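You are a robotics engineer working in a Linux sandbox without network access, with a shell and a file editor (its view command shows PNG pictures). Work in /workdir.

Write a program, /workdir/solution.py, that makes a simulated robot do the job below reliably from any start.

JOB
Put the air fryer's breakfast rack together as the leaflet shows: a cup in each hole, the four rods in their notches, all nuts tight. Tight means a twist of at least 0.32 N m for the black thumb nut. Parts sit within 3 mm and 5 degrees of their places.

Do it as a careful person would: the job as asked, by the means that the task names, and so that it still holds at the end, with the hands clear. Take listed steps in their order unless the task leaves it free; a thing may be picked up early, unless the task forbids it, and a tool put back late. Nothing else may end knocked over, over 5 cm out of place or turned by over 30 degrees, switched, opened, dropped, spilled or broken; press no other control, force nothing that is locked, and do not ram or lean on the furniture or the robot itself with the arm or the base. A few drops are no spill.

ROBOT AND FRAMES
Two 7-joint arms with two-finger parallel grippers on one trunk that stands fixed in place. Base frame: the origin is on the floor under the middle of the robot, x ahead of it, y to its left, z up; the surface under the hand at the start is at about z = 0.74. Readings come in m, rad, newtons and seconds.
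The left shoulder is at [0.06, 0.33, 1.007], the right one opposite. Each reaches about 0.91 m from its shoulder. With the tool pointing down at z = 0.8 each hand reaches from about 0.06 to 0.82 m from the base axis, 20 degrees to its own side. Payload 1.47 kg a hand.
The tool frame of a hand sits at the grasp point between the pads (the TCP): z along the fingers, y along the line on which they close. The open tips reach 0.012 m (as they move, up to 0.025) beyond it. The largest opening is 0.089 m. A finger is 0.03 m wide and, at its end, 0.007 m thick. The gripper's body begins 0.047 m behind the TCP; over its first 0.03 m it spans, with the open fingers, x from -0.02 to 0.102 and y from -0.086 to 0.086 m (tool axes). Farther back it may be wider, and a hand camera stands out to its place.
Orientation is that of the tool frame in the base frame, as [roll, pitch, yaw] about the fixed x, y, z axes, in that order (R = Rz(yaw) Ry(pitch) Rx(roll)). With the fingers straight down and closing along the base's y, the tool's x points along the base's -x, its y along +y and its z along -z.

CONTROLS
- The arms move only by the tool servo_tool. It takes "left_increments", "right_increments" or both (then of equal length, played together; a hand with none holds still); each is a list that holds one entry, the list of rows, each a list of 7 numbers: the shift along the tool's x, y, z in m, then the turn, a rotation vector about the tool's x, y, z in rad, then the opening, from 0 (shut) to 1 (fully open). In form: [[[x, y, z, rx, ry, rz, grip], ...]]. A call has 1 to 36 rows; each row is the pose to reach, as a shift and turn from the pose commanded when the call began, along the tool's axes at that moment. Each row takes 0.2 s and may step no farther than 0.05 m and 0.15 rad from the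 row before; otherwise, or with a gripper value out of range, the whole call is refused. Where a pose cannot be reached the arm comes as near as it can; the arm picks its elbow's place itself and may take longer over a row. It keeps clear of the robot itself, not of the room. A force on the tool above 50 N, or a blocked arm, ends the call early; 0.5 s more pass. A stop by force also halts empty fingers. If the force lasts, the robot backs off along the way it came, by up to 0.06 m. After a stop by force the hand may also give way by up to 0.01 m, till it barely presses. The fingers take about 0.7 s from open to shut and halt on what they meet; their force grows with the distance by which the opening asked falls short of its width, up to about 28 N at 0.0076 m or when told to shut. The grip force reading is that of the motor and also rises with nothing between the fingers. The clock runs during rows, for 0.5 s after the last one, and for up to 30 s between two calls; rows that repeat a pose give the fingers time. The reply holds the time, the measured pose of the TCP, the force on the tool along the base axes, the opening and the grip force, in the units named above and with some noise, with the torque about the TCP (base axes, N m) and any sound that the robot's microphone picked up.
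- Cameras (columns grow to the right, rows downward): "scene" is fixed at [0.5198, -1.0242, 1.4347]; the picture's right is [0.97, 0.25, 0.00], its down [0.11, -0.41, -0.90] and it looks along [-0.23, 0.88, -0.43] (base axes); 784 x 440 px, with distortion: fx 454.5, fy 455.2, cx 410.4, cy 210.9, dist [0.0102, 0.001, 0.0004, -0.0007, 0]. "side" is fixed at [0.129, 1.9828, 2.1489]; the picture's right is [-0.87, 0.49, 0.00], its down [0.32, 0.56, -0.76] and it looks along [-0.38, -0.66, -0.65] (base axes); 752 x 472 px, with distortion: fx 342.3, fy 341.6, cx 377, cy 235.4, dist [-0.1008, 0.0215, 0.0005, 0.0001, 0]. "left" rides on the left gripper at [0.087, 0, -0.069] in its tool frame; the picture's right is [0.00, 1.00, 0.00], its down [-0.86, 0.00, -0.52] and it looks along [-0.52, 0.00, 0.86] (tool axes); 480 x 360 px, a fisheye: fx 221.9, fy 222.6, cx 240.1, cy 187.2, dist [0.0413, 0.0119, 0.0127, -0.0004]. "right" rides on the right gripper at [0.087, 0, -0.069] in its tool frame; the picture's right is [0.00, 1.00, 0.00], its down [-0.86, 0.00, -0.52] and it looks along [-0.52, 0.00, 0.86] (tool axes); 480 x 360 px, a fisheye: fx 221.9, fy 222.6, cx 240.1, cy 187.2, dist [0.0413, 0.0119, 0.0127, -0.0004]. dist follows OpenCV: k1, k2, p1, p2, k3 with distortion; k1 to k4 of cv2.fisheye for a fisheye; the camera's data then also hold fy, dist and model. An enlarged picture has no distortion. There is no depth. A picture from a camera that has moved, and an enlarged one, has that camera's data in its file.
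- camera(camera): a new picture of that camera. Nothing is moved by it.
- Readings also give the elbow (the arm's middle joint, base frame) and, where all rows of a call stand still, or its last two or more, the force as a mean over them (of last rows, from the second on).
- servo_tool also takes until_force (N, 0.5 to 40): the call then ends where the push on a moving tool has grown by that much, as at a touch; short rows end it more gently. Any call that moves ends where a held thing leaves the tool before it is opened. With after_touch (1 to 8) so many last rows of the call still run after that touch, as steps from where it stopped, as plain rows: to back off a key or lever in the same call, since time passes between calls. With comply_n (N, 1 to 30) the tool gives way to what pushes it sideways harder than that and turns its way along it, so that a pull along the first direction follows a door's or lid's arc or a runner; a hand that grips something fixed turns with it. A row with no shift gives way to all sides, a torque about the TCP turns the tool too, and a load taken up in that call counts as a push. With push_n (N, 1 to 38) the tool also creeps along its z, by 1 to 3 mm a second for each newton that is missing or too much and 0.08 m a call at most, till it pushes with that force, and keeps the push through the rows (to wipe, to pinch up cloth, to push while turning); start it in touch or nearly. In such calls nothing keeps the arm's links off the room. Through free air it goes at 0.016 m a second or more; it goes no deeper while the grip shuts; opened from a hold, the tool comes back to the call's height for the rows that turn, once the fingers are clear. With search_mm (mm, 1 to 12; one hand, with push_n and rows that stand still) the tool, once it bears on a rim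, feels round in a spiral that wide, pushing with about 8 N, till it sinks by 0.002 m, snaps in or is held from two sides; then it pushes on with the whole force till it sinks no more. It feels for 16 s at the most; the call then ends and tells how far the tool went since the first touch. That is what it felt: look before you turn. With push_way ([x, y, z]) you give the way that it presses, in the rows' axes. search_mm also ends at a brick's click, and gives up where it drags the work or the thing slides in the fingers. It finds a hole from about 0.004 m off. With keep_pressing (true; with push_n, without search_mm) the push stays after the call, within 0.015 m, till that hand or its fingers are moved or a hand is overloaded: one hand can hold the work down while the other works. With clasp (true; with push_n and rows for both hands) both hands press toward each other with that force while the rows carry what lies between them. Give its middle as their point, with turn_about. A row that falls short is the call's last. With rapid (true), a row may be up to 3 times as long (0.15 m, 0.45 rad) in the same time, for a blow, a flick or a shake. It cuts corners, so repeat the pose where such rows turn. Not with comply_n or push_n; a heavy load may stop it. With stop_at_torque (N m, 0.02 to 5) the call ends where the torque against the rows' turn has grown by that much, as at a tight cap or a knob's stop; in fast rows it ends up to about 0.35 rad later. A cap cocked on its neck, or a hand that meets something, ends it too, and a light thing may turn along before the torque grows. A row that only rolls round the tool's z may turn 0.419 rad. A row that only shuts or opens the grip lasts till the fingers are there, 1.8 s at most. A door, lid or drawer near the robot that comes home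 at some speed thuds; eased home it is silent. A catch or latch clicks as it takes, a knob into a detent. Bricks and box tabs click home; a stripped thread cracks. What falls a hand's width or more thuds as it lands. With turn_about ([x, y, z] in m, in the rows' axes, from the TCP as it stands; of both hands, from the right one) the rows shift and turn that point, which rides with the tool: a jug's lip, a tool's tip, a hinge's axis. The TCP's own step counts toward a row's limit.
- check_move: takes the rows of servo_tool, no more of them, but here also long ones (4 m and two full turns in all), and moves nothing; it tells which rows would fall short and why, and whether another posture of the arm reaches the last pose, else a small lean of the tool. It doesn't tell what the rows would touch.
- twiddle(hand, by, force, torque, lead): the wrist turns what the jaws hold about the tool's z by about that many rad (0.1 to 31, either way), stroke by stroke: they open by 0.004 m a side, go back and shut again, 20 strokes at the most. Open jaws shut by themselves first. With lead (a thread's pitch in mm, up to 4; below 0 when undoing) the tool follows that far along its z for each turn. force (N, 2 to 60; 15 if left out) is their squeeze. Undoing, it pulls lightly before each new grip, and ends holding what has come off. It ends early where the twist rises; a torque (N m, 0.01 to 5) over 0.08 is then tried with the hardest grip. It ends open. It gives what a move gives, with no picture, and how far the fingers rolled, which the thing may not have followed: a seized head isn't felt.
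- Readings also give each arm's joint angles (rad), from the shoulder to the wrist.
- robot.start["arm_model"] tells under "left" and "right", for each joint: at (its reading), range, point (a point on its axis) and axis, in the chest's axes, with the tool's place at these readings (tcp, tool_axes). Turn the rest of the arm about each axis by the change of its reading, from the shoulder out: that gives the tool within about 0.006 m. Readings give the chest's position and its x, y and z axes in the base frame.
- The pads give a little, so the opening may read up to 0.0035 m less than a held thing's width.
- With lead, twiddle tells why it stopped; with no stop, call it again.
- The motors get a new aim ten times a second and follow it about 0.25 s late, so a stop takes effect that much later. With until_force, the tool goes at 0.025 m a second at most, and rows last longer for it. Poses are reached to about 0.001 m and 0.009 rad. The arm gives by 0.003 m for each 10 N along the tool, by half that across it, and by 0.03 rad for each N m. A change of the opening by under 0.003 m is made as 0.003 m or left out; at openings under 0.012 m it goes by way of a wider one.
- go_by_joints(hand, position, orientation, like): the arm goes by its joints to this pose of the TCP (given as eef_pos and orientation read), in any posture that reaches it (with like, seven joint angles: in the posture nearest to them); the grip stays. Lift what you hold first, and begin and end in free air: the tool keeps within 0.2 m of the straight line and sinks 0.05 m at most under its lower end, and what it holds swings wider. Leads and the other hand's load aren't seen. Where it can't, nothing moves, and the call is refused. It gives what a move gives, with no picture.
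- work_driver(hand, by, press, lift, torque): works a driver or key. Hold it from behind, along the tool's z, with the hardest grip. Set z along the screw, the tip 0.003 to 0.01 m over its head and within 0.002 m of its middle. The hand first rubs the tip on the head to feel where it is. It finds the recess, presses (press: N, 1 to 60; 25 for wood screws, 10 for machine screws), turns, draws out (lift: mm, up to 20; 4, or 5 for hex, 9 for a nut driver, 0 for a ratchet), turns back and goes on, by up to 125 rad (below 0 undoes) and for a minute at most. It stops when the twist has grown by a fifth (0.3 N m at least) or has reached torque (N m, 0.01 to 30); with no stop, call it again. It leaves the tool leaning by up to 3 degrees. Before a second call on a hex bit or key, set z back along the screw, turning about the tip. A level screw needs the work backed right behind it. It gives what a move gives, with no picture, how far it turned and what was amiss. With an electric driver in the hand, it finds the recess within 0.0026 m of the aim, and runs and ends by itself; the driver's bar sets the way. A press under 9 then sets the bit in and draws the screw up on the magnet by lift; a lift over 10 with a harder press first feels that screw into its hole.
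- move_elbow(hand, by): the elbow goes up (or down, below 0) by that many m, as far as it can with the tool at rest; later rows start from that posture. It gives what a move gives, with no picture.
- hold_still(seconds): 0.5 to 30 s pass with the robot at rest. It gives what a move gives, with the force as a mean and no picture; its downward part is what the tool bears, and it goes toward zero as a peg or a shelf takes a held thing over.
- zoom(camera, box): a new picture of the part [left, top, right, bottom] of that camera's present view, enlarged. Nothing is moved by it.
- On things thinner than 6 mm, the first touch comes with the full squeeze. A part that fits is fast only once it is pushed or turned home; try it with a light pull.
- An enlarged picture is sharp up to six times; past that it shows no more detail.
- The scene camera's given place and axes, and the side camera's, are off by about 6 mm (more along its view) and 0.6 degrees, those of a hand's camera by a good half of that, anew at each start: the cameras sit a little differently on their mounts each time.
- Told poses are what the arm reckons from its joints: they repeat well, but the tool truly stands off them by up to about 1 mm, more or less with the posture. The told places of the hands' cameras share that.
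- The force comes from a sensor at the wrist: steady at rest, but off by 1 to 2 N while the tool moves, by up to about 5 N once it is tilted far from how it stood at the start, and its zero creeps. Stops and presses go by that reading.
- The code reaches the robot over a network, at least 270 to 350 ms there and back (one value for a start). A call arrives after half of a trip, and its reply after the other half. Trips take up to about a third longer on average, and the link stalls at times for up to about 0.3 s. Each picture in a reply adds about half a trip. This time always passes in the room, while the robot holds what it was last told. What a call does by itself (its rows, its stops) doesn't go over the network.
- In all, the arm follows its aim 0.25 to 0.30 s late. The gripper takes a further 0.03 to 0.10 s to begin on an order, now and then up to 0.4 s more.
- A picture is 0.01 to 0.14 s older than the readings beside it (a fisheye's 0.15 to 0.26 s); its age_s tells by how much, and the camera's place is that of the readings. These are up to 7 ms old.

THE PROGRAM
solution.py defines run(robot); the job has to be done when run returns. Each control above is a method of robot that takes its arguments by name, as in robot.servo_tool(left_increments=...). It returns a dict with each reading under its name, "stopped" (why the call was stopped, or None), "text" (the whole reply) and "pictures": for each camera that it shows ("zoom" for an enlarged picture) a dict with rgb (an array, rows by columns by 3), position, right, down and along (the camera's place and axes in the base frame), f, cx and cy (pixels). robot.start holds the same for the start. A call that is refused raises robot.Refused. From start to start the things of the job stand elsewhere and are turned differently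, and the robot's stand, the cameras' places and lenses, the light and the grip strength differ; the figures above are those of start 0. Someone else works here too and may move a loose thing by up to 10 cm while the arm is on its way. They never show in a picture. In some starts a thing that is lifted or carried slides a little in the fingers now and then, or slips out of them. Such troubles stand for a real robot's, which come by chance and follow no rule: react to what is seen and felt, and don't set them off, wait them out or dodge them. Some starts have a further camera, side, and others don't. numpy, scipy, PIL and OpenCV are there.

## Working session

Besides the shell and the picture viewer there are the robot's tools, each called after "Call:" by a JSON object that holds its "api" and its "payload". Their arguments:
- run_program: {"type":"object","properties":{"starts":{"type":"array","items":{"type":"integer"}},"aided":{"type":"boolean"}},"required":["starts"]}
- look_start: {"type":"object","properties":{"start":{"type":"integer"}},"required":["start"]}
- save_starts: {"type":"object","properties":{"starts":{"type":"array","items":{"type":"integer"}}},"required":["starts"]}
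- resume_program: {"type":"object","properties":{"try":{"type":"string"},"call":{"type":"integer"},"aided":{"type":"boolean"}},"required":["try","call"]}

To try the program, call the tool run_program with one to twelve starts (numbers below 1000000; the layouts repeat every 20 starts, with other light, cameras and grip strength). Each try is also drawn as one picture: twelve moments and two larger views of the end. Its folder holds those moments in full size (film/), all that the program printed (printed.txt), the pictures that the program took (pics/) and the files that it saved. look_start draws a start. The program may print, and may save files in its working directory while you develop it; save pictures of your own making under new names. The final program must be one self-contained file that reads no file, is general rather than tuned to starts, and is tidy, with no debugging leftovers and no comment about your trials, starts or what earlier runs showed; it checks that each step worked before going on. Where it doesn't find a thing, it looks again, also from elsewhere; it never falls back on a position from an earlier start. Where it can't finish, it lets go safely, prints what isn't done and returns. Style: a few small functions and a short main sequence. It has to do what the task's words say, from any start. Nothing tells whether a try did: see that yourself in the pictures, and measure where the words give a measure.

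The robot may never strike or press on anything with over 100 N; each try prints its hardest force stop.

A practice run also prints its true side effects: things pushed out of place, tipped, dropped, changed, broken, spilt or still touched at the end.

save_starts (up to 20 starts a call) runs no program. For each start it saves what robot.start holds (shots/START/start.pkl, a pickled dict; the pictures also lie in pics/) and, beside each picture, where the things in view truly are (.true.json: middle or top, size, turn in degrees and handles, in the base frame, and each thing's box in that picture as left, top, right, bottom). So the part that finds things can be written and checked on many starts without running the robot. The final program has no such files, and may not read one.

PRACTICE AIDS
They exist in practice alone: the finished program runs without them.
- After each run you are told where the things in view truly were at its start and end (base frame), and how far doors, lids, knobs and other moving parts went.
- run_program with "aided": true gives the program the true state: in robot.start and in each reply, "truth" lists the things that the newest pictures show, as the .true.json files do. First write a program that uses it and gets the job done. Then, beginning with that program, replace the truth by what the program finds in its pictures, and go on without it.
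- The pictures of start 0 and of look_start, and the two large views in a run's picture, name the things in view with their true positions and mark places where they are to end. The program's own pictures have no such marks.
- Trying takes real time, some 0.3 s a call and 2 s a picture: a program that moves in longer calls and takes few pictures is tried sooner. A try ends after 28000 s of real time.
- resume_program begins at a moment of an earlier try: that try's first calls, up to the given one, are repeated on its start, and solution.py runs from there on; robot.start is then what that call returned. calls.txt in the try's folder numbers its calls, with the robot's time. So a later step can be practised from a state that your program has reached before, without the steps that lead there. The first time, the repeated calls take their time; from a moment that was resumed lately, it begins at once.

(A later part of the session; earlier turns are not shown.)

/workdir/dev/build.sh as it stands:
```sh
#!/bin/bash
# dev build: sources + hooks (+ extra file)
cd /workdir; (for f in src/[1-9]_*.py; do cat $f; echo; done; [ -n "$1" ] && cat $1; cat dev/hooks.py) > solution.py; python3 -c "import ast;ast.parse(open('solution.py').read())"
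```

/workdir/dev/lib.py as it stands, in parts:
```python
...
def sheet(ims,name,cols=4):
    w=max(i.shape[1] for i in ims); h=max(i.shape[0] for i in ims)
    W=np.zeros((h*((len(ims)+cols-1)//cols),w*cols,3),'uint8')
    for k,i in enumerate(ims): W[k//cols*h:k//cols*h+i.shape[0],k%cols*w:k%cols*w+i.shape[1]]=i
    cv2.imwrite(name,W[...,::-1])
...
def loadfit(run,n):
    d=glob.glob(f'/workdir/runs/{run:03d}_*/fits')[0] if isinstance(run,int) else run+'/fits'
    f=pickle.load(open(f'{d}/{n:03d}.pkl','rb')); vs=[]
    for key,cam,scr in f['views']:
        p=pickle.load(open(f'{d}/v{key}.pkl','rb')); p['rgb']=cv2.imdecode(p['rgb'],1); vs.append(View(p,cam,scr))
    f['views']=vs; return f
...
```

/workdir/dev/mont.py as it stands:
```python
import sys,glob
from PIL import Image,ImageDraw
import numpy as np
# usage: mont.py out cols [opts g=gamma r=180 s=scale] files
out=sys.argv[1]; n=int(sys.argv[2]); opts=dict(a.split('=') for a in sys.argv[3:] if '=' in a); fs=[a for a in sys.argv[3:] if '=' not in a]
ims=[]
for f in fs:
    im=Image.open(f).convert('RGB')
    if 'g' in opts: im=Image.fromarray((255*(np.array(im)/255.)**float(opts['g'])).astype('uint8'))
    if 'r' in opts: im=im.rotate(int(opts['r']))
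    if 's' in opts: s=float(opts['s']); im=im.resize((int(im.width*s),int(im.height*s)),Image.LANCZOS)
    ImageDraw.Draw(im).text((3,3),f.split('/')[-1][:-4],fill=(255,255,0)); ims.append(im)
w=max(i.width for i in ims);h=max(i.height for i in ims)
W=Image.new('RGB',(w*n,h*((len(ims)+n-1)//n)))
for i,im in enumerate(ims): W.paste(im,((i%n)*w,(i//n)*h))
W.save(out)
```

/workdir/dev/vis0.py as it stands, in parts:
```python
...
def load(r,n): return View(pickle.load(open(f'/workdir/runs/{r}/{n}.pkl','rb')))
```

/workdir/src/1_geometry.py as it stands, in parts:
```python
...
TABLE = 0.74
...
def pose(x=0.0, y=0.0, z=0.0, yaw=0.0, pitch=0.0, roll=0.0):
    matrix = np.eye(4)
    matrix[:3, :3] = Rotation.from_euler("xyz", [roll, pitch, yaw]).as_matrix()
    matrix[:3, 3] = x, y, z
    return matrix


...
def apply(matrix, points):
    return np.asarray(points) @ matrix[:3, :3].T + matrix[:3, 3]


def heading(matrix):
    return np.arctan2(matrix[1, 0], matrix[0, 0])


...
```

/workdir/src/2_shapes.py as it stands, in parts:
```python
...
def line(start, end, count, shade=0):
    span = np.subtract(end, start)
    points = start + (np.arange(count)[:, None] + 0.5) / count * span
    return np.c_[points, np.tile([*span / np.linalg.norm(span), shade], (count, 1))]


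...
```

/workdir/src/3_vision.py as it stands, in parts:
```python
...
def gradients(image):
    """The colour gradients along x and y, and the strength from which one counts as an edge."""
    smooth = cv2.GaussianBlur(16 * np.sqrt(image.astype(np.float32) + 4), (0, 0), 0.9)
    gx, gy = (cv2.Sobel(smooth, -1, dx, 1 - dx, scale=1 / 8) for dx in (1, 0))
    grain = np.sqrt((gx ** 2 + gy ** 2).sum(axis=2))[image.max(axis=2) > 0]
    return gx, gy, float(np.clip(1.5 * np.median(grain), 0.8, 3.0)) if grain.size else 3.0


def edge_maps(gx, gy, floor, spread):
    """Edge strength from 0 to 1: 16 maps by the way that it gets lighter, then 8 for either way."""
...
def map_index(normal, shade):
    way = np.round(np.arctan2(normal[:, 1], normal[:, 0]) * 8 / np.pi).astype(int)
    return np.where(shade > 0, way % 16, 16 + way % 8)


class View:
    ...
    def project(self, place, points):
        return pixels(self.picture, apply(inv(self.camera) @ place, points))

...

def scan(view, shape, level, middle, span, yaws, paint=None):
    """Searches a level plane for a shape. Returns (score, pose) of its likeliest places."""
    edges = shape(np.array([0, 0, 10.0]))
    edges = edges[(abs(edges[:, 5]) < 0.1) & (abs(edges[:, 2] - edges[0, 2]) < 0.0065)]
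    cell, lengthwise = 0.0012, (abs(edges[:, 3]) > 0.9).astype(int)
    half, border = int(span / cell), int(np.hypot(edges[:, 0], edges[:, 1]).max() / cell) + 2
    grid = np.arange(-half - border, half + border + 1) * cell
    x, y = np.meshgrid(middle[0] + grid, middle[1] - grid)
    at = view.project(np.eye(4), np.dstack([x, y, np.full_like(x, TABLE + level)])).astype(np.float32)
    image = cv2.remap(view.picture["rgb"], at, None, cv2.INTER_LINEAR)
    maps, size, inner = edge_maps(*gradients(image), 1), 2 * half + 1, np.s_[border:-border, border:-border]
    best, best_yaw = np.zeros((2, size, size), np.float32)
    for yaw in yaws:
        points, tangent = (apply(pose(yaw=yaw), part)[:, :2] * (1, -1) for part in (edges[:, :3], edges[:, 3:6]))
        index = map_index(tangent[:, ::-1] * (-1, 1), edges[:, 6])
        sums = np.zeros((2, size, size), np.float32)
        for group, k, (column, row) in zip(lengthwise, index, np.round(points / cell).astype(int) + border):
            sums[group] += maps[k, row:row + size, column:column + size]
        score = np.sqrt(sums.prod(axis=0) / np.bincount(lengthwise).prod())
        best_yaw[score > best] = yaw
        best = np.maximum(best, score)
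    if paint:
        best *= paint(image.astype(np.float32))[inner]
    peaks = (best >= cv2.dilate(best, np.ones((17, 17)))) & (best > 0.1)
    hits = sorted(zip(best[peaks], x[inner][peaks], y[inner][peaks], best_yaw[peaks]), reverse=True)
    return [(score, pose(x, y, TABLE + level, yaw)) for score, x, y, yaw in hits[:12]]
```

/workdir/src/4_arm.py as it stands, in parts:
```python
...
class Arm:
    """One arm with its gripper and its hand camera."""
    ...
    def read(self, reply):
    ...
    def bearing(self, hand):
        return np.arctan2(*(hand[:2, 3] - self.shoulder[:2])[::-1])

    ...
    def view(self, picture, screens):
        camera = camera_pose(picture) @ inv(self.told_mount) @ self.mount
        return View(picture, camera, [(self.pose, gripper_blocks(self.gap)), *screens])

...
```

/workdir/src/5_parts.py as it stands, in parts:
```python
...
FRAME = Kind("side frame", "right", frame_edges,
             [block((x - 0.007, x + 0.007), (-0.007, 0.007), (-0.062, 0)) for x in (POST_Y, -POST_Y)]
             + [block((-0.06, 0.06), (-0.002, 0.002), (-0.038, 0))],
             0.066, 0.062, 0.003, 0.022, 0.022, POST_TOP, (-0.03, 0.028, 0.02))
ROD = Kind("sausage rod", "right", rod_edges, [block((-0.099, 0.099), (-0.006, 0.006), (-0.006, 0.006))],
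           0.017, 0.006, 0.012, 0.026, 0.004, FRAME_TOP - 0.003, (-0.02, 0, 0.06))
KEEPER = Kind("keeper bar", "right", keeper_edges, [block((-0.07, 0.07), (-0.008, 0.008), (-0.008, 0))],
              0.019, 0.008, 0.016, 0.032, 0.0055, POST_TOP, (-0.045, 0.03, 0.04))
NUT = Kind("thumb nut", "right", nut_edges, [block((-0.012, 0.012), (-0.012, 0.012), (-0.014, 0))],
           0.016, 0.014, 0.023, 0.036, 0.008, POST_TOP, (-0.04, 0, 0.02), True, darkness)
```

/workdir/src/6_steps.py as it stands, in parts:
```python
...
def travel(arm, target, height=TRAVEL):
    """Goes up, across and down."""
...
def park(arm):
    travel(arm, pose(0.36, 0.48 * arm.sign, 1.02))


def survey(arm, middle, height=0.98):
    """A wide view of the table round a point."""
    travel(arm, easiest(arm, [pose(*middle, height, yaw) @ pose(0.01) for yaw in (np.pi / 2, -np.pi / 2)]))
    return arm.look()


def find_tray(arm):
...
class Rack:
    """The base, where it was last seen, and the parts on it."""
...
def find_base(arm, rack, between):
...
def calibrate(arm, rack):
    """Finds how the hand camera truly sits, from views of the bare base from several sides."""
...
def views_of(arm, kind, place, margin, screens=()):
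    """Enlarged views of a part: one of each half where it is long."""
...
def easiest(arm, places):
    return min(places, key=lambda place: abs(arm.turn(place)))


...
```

```bash
cd /workdir; sed -n '/step 6/,/step 9/p' runs/014_start6/printed.txt | cut -c1-200 ; python3 dev/mont.py /tmp/m.png 4 runs/014_start6/fits/{088_0,088_1,091_0,091_1,092_0,092_1,093_0,103_0}.jpg
```

```text
=== step 6 call 180 real 157
[184 322s f43] egg cup candidates [([0.347, 0.391], 0.73, 0.75)]
[187 327s f44] egg cup seen at [348.37 391.15 773.27] 11.9 0.97
[191 335s f44] jaws 0.034 0.0361 4.4
[192 336s f44] jaws 0.034 0.0361 4.5
[192 336s f44] gripped 0.0361 4.5 [-0.4  0.9  1.2] [ 0.02 -0.05  0.35 -3.59 -0.    0.47]
[197 343s f45] grip [ 0.39  1.23  0.22 -0.78  1.91 -0.46] 0.91 0.0361
[199 343s f46] rack [ 2.66 -2.21 -0.14 -0.    0.   -0.77] 0.7
[200 343s f47] plate [ 3.   -1.33  0.63 -0.    0.    0.84] 0.86
[202 350s f47] over [-0.01 -0.17 -0.83  0.79 -5.1  -4.43] [-0.5  0.8  0.5]
[203 352s f47] down [ 0.17  0.04 -0.53  0.8  -5.09 -2.43] [-0.3  0.9  0.5] [-0.1  -0.01  0.01] stopped in row 6 (left hand): the force on the tool changed by as much
[204 354s f47] jaws 0.047 0.0465 0.0
=== step 7 call 205 real 179
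[220 381s f59] calibrated right [ 2.69  1.15  2.79 -3.26 -4.91 -4.83] rms 0.1949 [np.float64(0.6899441340782123), np.float64(0.7864077669902912), np.float64(0.8038585209003215), np.float64(0.789297658
[223 390s f67] side frame candidates [([0.573, -0.06], 0.69, 0.87), ([0.612, -0.06], 0.65, 0.59), ([0.368, -0.073], 0.51, 0.42), ([0.551, -0.111], 0.46, 0.45), ([0.46, -0.074], 0.48, 0.4)]
[227 395s f68] side frame seen at [573.74 -60.87 805.99] 90.0 0.92
[231 403s f68] jaws -0.006 0.0028 25.1
[232 405s f68] jaws -0.006 0.0028 25.3
[232 405s f68] gripped 0.0028 25.3 [-0.3  0.7 -0.6] [ 0.17  0.14 -0.25  0.41  2.    0.72]
[238 411s f69] grip [-0.11 -0.43  0.45  0.49 -3.   -0.31] 0.92 0.0028
[241 411s f70] rack [-0.02 -0.11  0.3   0.    0.   -0.06] 0.83
[243 418s f70] over [ 0.16 -0.23  0.24  2.08  1.    0.52] [-0.4  1.  -1.3]
[244 423s f70] down [ 0.26 -0.22  0.94  2.09  1.    0.51] [-0.5  0.6 -0.3] [-0.15 -0.03  0.  ] stopped in row 22 (right hand): the force on the tool changed by as mu
[245 424s f70] jaws 0.008 0.008 0.0
=== step 8 call 246 real 218
[250 431s f78] side frame candidates [([0.613, -0.06], 0.62, 0.61), ([0.369, -0.086], 0.49, 0.42), ([0.458, -0.078], 0.47, 0.39), ([0.368, -0.074], 0.49, 0.38), ([0.433, -0.086], 0.46, 0.36)]
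[254 436s f79] side frame seen at [613.96 -60.97 806.02] 90.0 0.88
[258 445s f79] jaws -0.006 0.0028 24.7
[259 446s f79] jaws -0.006 0.0028 25.6
[259 446s f79] gripped 0.0028 25.6 [-0.7  0.8 -0.8] [-0.33  0.06  0.22 -1.6   2.    3.39]
[265 454s f80] grip [ 0.38 -0.97  0.36 -0.23 -3.08 -1.11] 0.89 0.0028
[268 454s f81] rack [ 0.47  0.12 -0.18  0.    0.   -0.45] 0.93
[270 461s f81] over [ 0.04 -0.29 -0.07 -0.63  1.92 -0.84] [-0.5  0.8 -1.9]
[271 467s f81] down [ 0.74 -0.39  1.63 -0.64 -1.08 -0.83] [-0.5  0.6 -0.3] [-0.05 -0.06  0.01] stopped in row 22 (right hand): the force on the tool changed by as mu
[272 468s f81] jaws 0.008 0.008 0.0
=== step 9 call 273 real 243
```

View /tmp/m.png

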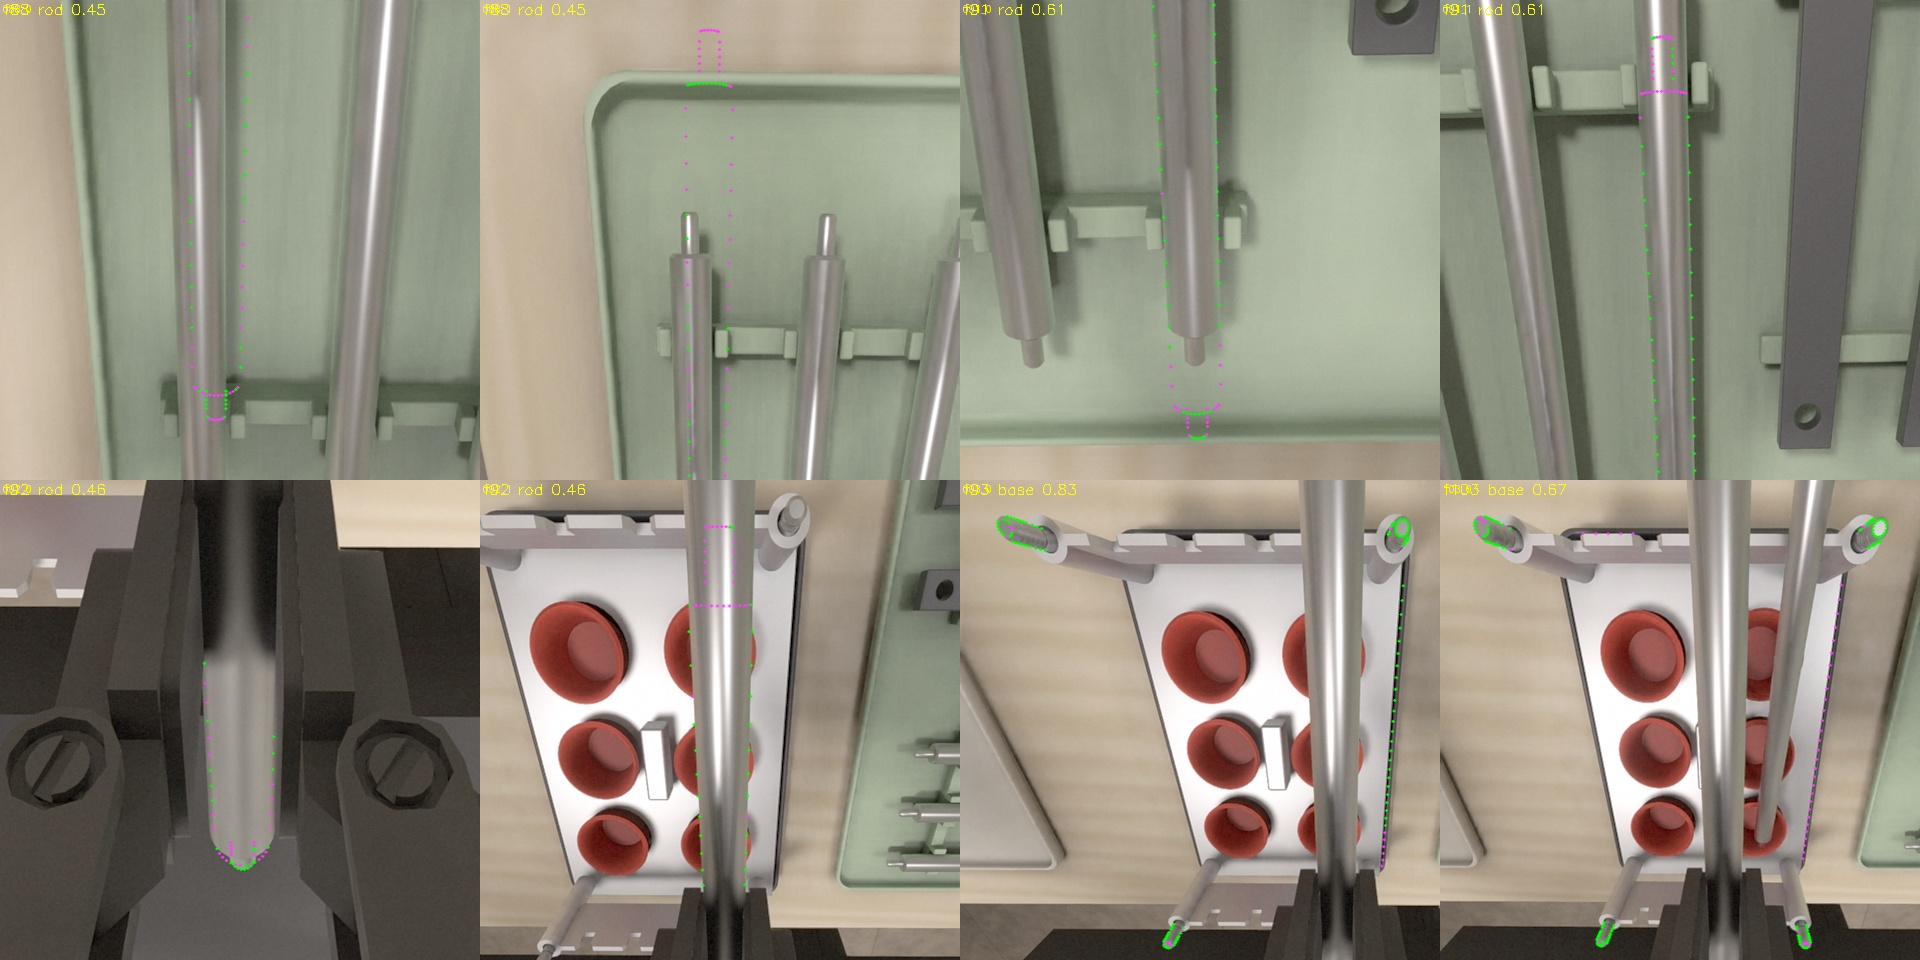

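```bash
cd /workdir; cat > /tmp/o.py <<'EOF'
exec(open('/workdir/dev/lib.py').read())
def scan2(view, shape, level, middle, span, yaws):
    edges = shape(np.array([0, 0, 10.0]))
    edges = edges[(abs(edges[:, 5]) < 0.1) & (abs(edges[:, 2] - edges[0, 2]) < 0.0065)]
    cell=.0012
    void=np.vstack([line((s*.092,y,0),(s*.112,y,0),8) for s in (1,-1) for y in (.006,-.006)])
    tip=np.vstack([line((s*.068,y,0),(s*.087,y,0),8) for s in (1,-1) for y in (.006,-.006)])
    groups=np.r_[(abs(edges[:, 3]) > 0.9).astype(int),np.full(len(void),2),np.full(len(tip),3)]; edges=np.vstack([edges,void,tip])
    half, border = int(span / cell), int(np.hypot(edges[:, 0], edges[:, 1]).max() / cell) + 2
    grid = np.arange(-half - border, half + border + 1) * cell
    x, y = np.meshgrid(middle[0] + grid, middle[1] - grid)
    at = view.project(np.eye(4), np.dstack([x, y, np.full_like(x, TABLE + level)])).astype(np.float32)
    image = cv2.remap(view.picture["rgb"], at, None, cv2.INTER_LINEAR)
    maps, size, inner = edge_maps(*gradients(image), 1), 2 * half + 1, np.s_[border:-border, border:-border]
    yaw=np.pi/2
    points, tangent = (apply(pose(yaw=yaw), part)[:, :2] * (1, -1) for part in (edges[:, :3], edges[:, 3:6]))
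    index = map_index(tangent[:, ::-1] * (-1, 1), edges[:, 6])
    sums = np.zeros((4, size, size), np.float32)
    for group, k, (column, row) in zip(groups, index, np.round(points / cell).astype(int) + border):
        sums[group] += maps[k, row:row + size, column:column + size]
    sums/=np.bincount(groups)[:,None,None]
    return image[inner],sums,maps[:,border:-border,border:-border]
f=loadfit(14,82); v=f['views'][0]
im,S,maps=scan2(v,rod_edges,.017,(.45,-.105),.18,0)
g=lambda a: cv2.applyColorMap(np.clip(a*300,0,255).astype('uint8'),cv2.COLORMAP_JET)[...,::-1]
sheet([cv2.resize(i,None,fx=1.5,fy=1.5) for i in [im,g(maps[16]),g(S[0]),g(S[1]),g(S[2]),g(S[3]),g(S[1]+S[3]-S[2]-.3),v.picture['rgb'][:300,100:400]]],'/tmp/m.png',4)
EOF
python3 /tmp/o.py
```

```text
(no output)
```

View /tmp/m.png

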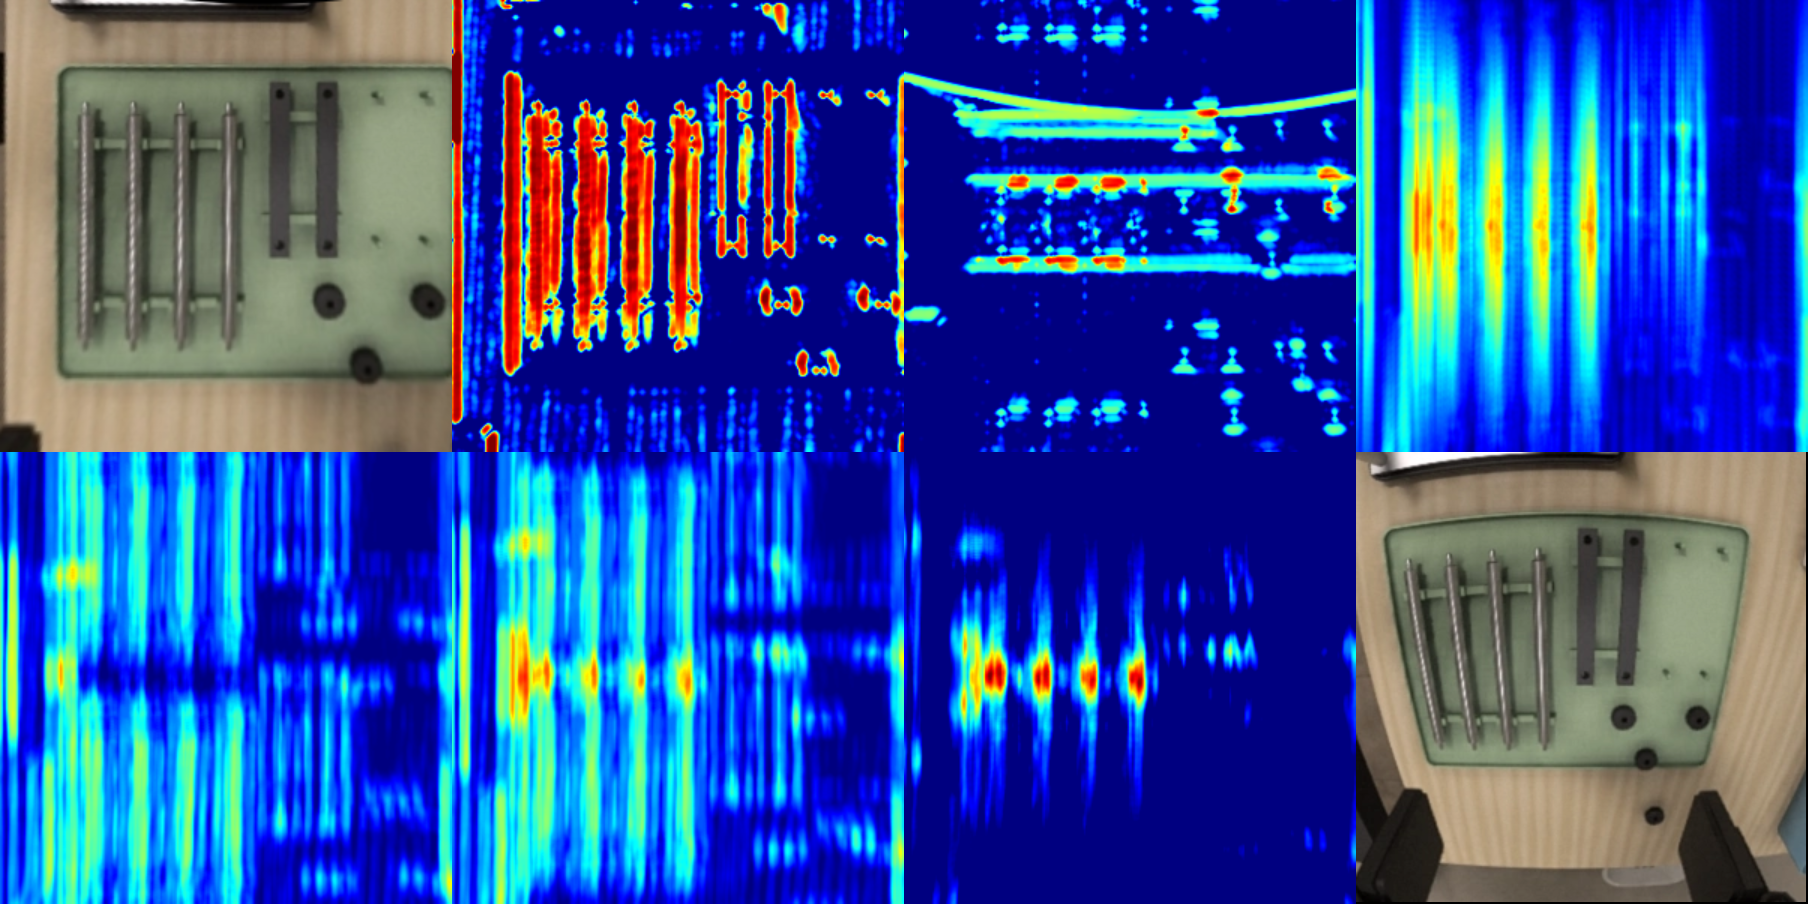

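```bash
cd /workdir; python3 - <<'EOF'
p='/workdir/src/3_vision.py'; s=open(p).read()
a=s.index('def scan(')
s=s[:a]+'''def template(shape, cell):
    """A shape's top edges in three groups: its long sides, its ends, and where its sides must not go on."""
    edges = shape(np.array([0, 0, 10.0]))
    edges = edges[(abs(edges[:, 5]) < 0.1) & (abs(edges[:, 2] - edges[0, 2]) < 0.0065)]
    edges = edges[np.unique(np.round(edges[:, :2] / (2 * cell)), axis=0, return_index=True)[1]]
    end = edges[:, 0].max()
    long = (abs(edges[:, 3]) > 0.999) & (abs(edges[:, 0]) < 0.7 * end)
    if long.sum() < 8:
        return edges, edges, edges[:0]
    side = abs(edges[long, 1]).max()
    beyond = [line((s * (end + 0.002), y, 0), (s * (end + 0.014), y, 0), 4) for s in (1, -1) for y in (side, -side)]
    return edges[long], edges[~long], np.vstack(beyond)


def scan(view, shape, level, middle, span, yaws, paint=None):
    """Searches a level plane for a shape. Returns (score, pose) of its likeliest places."""
    cell = 0.0012
    groups = template(shape, cell)
    half, border = int(span / cell), int(np.hypot(*np.vstack(groups)[:, :2].T).max() / cell) + 2
    grid = np.arange(-half - border, half + border + 1) * cell
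    x, y = np.meshgrid(middle[0] + grid, middle[1] - grid)
    at = view.project(np.eye(4), np.dstack([x, y, np.full_like(x, TABLE + level)])).astype(np.float32)
    image = cv2.remap(view.picture["rgb"], at, None, cv2.INTER_LINEAR)
    maps, size, inner = edge_maps(*gradients(image), 1), 2 * half + 1, np.s_[border:-border, border:-border]
    best, best_yaw = np.zeros((2, size, size), np.float32)
    for yaw in yaws:
        means = np.zeros((3, size, size), np.float32)
        for mean, edges in zip(means, groups):
            points, tangent = (apply(pose(yaw=yaw), part)[:, :2] * (1, -1) for part in (edges[:, :3], edges[:, 3:6]))
            index = map_index(tangent[:, ::-1] * (-1, 1), edges[:, 6])
            for k, (column, row) in zip(index, np.round(points / cell).astype(int) + border):
                mean += maps[k, row:row + size, column:column + size]
            mean /= max(len(edges), 1)
        score = np.sqrt(means[0] * np.maximum(means[1] - 0.7 * means[2], 0))
        best_yaw[score > best] = yaw
        best = np.maximum(best, score)
    if paint:
        best *= paint(image.astype(np.float32))[inner]
    peaks = (best >= cv2.dilate(best, np.ones((17, 17)))) & (best > 0.1)
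    hits = sorted(zip(best[peaks], x[inner][peaks], y[inner][peaks], best_yaw[peaks]), reverse=True)
    return [(score, pose(x, y, TABLE + level, yaw)) for score, x, y, yaw in hits[:12]]
'''
open(p,'w').write(s)
EOF
cat > /tmp/o.py <<'EOF'
exec(open('/workdir/dev/lib.py').read())
Y=np.radians(np.arange(0,180,2))
for run,n,shape,lev in ((14,82,rod_edges,.017),(14,60,rod_edges,.017),(9,101,rod_edges,.017),(14,60,frame_edges,.066),(14,71,frame_edges,.066),(14,60,keeper_edges,.019),(9,101,keeper_edges,.019),(14,60,nut_edges,.016),(13,22,plate_edges,.017),(13,1,tray_edges,.008),(13,4,tray_edges,.008),(13,7,rim_edges,.0123)):
    v=loadfit(run,n)['views'][0]; t=time.time(); c=v.camera[:3,3]+v.camera[:3,2]*.2
    H=scan(v,shape,lev,c[:2],.22,Y); print(shape.__name__,round(time.time()-t,1),[(round(float(s),2),*np.round(p[:2,3]*1e3).astype(int).tolist(),round(np.degrees(heading(p)))) for s,p in H[:6]])
EOF
python3 /tmp/o.py
```

```text
rod_edges 0.4 [(0.66, 413, 66, 178), (0.61, 333, -120, 80), (0.6, 339, -106, 90), (0.6, 377, -106, 90), (0.6, 456, -106, 88), (0.59, 333, -87, 100)]
rod_edges 0.4 [(0.69, 412, 66, 178), (0.62, 333, -87, 100), (0.61, 333, -121, 80), (0.59, 339, -106, 90), (0.58, 380, -105, 92), (0.58, 456, -106, 90)]
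rod_edges 0.4 [(0.62, 335, -173, 80), (0.6, 420, -32, 0), (0.57, 335, -137, 100), (0.57, 456, -161, 92), (0.54, 415, -155, 90), (0.54, 338, -155, 90)]
frame_edges 0.5 [(0.62, 572, -60, 90), (0.51, 612, -60, 90), (0.51, 405, 62, 4), (0.49, 399, -85, 90), (0.49, 443, 60, 176), (0.48, 423, -84, 82)]
frame_edges 0.5 [(0.54, 407, 61, 4), (0.52, 424, -84, 82), (0.5, 400, -86, 90), (0.48, 368, -84, 90), (0.47, 612, -59, 90), (0.47, 306, 28, 86)]
keeper_edges 0.5 [(0.7, 531, -60, 90), (0.65, 494, -60, 90), (0.48, 382, 68, 2), (0.47, 383, -91, 86), (0.45, 453, 65, 6), (0.44, 347, -76, 92)]
keeper_edges 0.5 [(0.54, 493, -109, 90), (0.42, 533, -109, 88), (0.41, 458, -140, 86), (0.4, 346, -139, 86), (0.4, 383, -139, 86), (0.39, 422, -167, 84)]
nut_edges 0.3 [(0.7, 533, -167, 108), (0.64, 612, -167, 44), (0.58, 587, -311, 146), (0.56, 563, -221, 148), (0.5, 494, -121, 150), (0.49, 494, 0, 130)]
plate_edges 1.2 [(0.59, 547, 468, 90), (0.36, 548, 414, 88), (0.34, 385, 457, 94), (0.32, 383, 488, 88), (0.3, 548, 522, 92), (0.3, 421, 424, 2)]
tray_edges 0.7 [(0.48, 473, -101, 0), (0.47, 475, -126, 0), (0.43, 337, -260, 88), (0.43, 371, -298, 178), (0.42, 507, -66, 90), (0.42, 430, -294, 0)]
tray_edges 0.7 [(0.46, 473, 447, 0), (0.43, 473, 472, 0), (0.35, 436, 507, 90), (0.35, 436, 415, 88), (0.34, 424, 162, 0), (0.33, 427, 150, 0)]
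rim_edges 0.5 [(0.72, 546, 168, 80), (0.34, 522, 209, 170), (0.34, 583, 197, 168), (0.33, 570, 128, 170), (0.33, 510, 140, 168), (0.29, 516, 402, 0)]
```

```bash
cd /workdir; cat > dev/x_data.py <<'EOF'
def keep(name,views,**k):
    pickle.dump(dict(views=[({**v.picture,'rgb':cv2.imencode('.webp',v.picture['rgb'],[cv2.IMWRITE_WEBP_QUALITY,97])[1]},v.camera,v.screens) for v in views],**k),open(name+'.pkl','wb'))
def run(robot):
    import json,glob,os
    s=int(os.getcwd().split('start')[-1]); T={}
    for f in glob.glob(f'/workdir/shots/{s}/pics/*.true.json'):
        for t in json.load(open(f))['things']: T[(t['name'],tuple(t['centre']))]=t
    arms = {side: Arm(robot, side) for side in ("left", "right")}
    left, right, rack = arms["left"], arms["right"], Rack()
    right.tray = find_tray(right); park(right)
    left.tray = find_tray(left)
    find_base(left, rack, (left.tray[:2, 3] + right.tray[:2, 3]) / 2)
    calibrate(left, rack)
    keep('s_left',[survey(left,left.tray[:2,3])]); park(left)
    calibrate(right, rack)
    keep('s_mat',[survey(right,right.tray[:2,3])],tray=right.tray)
    for kind,dz in ((ROD,-.001),(KEEPER,.003),(FRAME,.031)):
        t=[t for t in T.values() if t['name']==kind.name][s%2]
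        place=easiest(right,[pose(*t['centre'][:2],t['centre'][2]+dz,np.radians(t['yaw'])+np.pi/2*(kind is ROD)+k) for k in (0,np.pi)])
        keep('z_'+kind.name.split()[-1],views_of(right,kind,place,.012),place=place)
    v=survey(right,right.tray[:2,3]-(0,.12)); keep('s_nuts',[v])
    hits=scan(v,nut_edges,.016,right.tray[:2,3]-(0,.12),.2,[0],darkness)
    for k,(sc,place) in enumerate(hits[:2]):
        keep('z_nut%d'%k,views_of(right,NUT,place,.012),place=place)
    place=pose(*hits[0][1][:3,3],right.bearing(hits[0][1]))
    travel(right, place @ pose(-0.02+.03*(s%3), 0, 0.11), TABLE + 0.15)
    keep('i_nut',views_of(right,NUT,place,.012),place=place)
EOF
dev/build.sh dev/x_data.py
```

```text
(no output)
```

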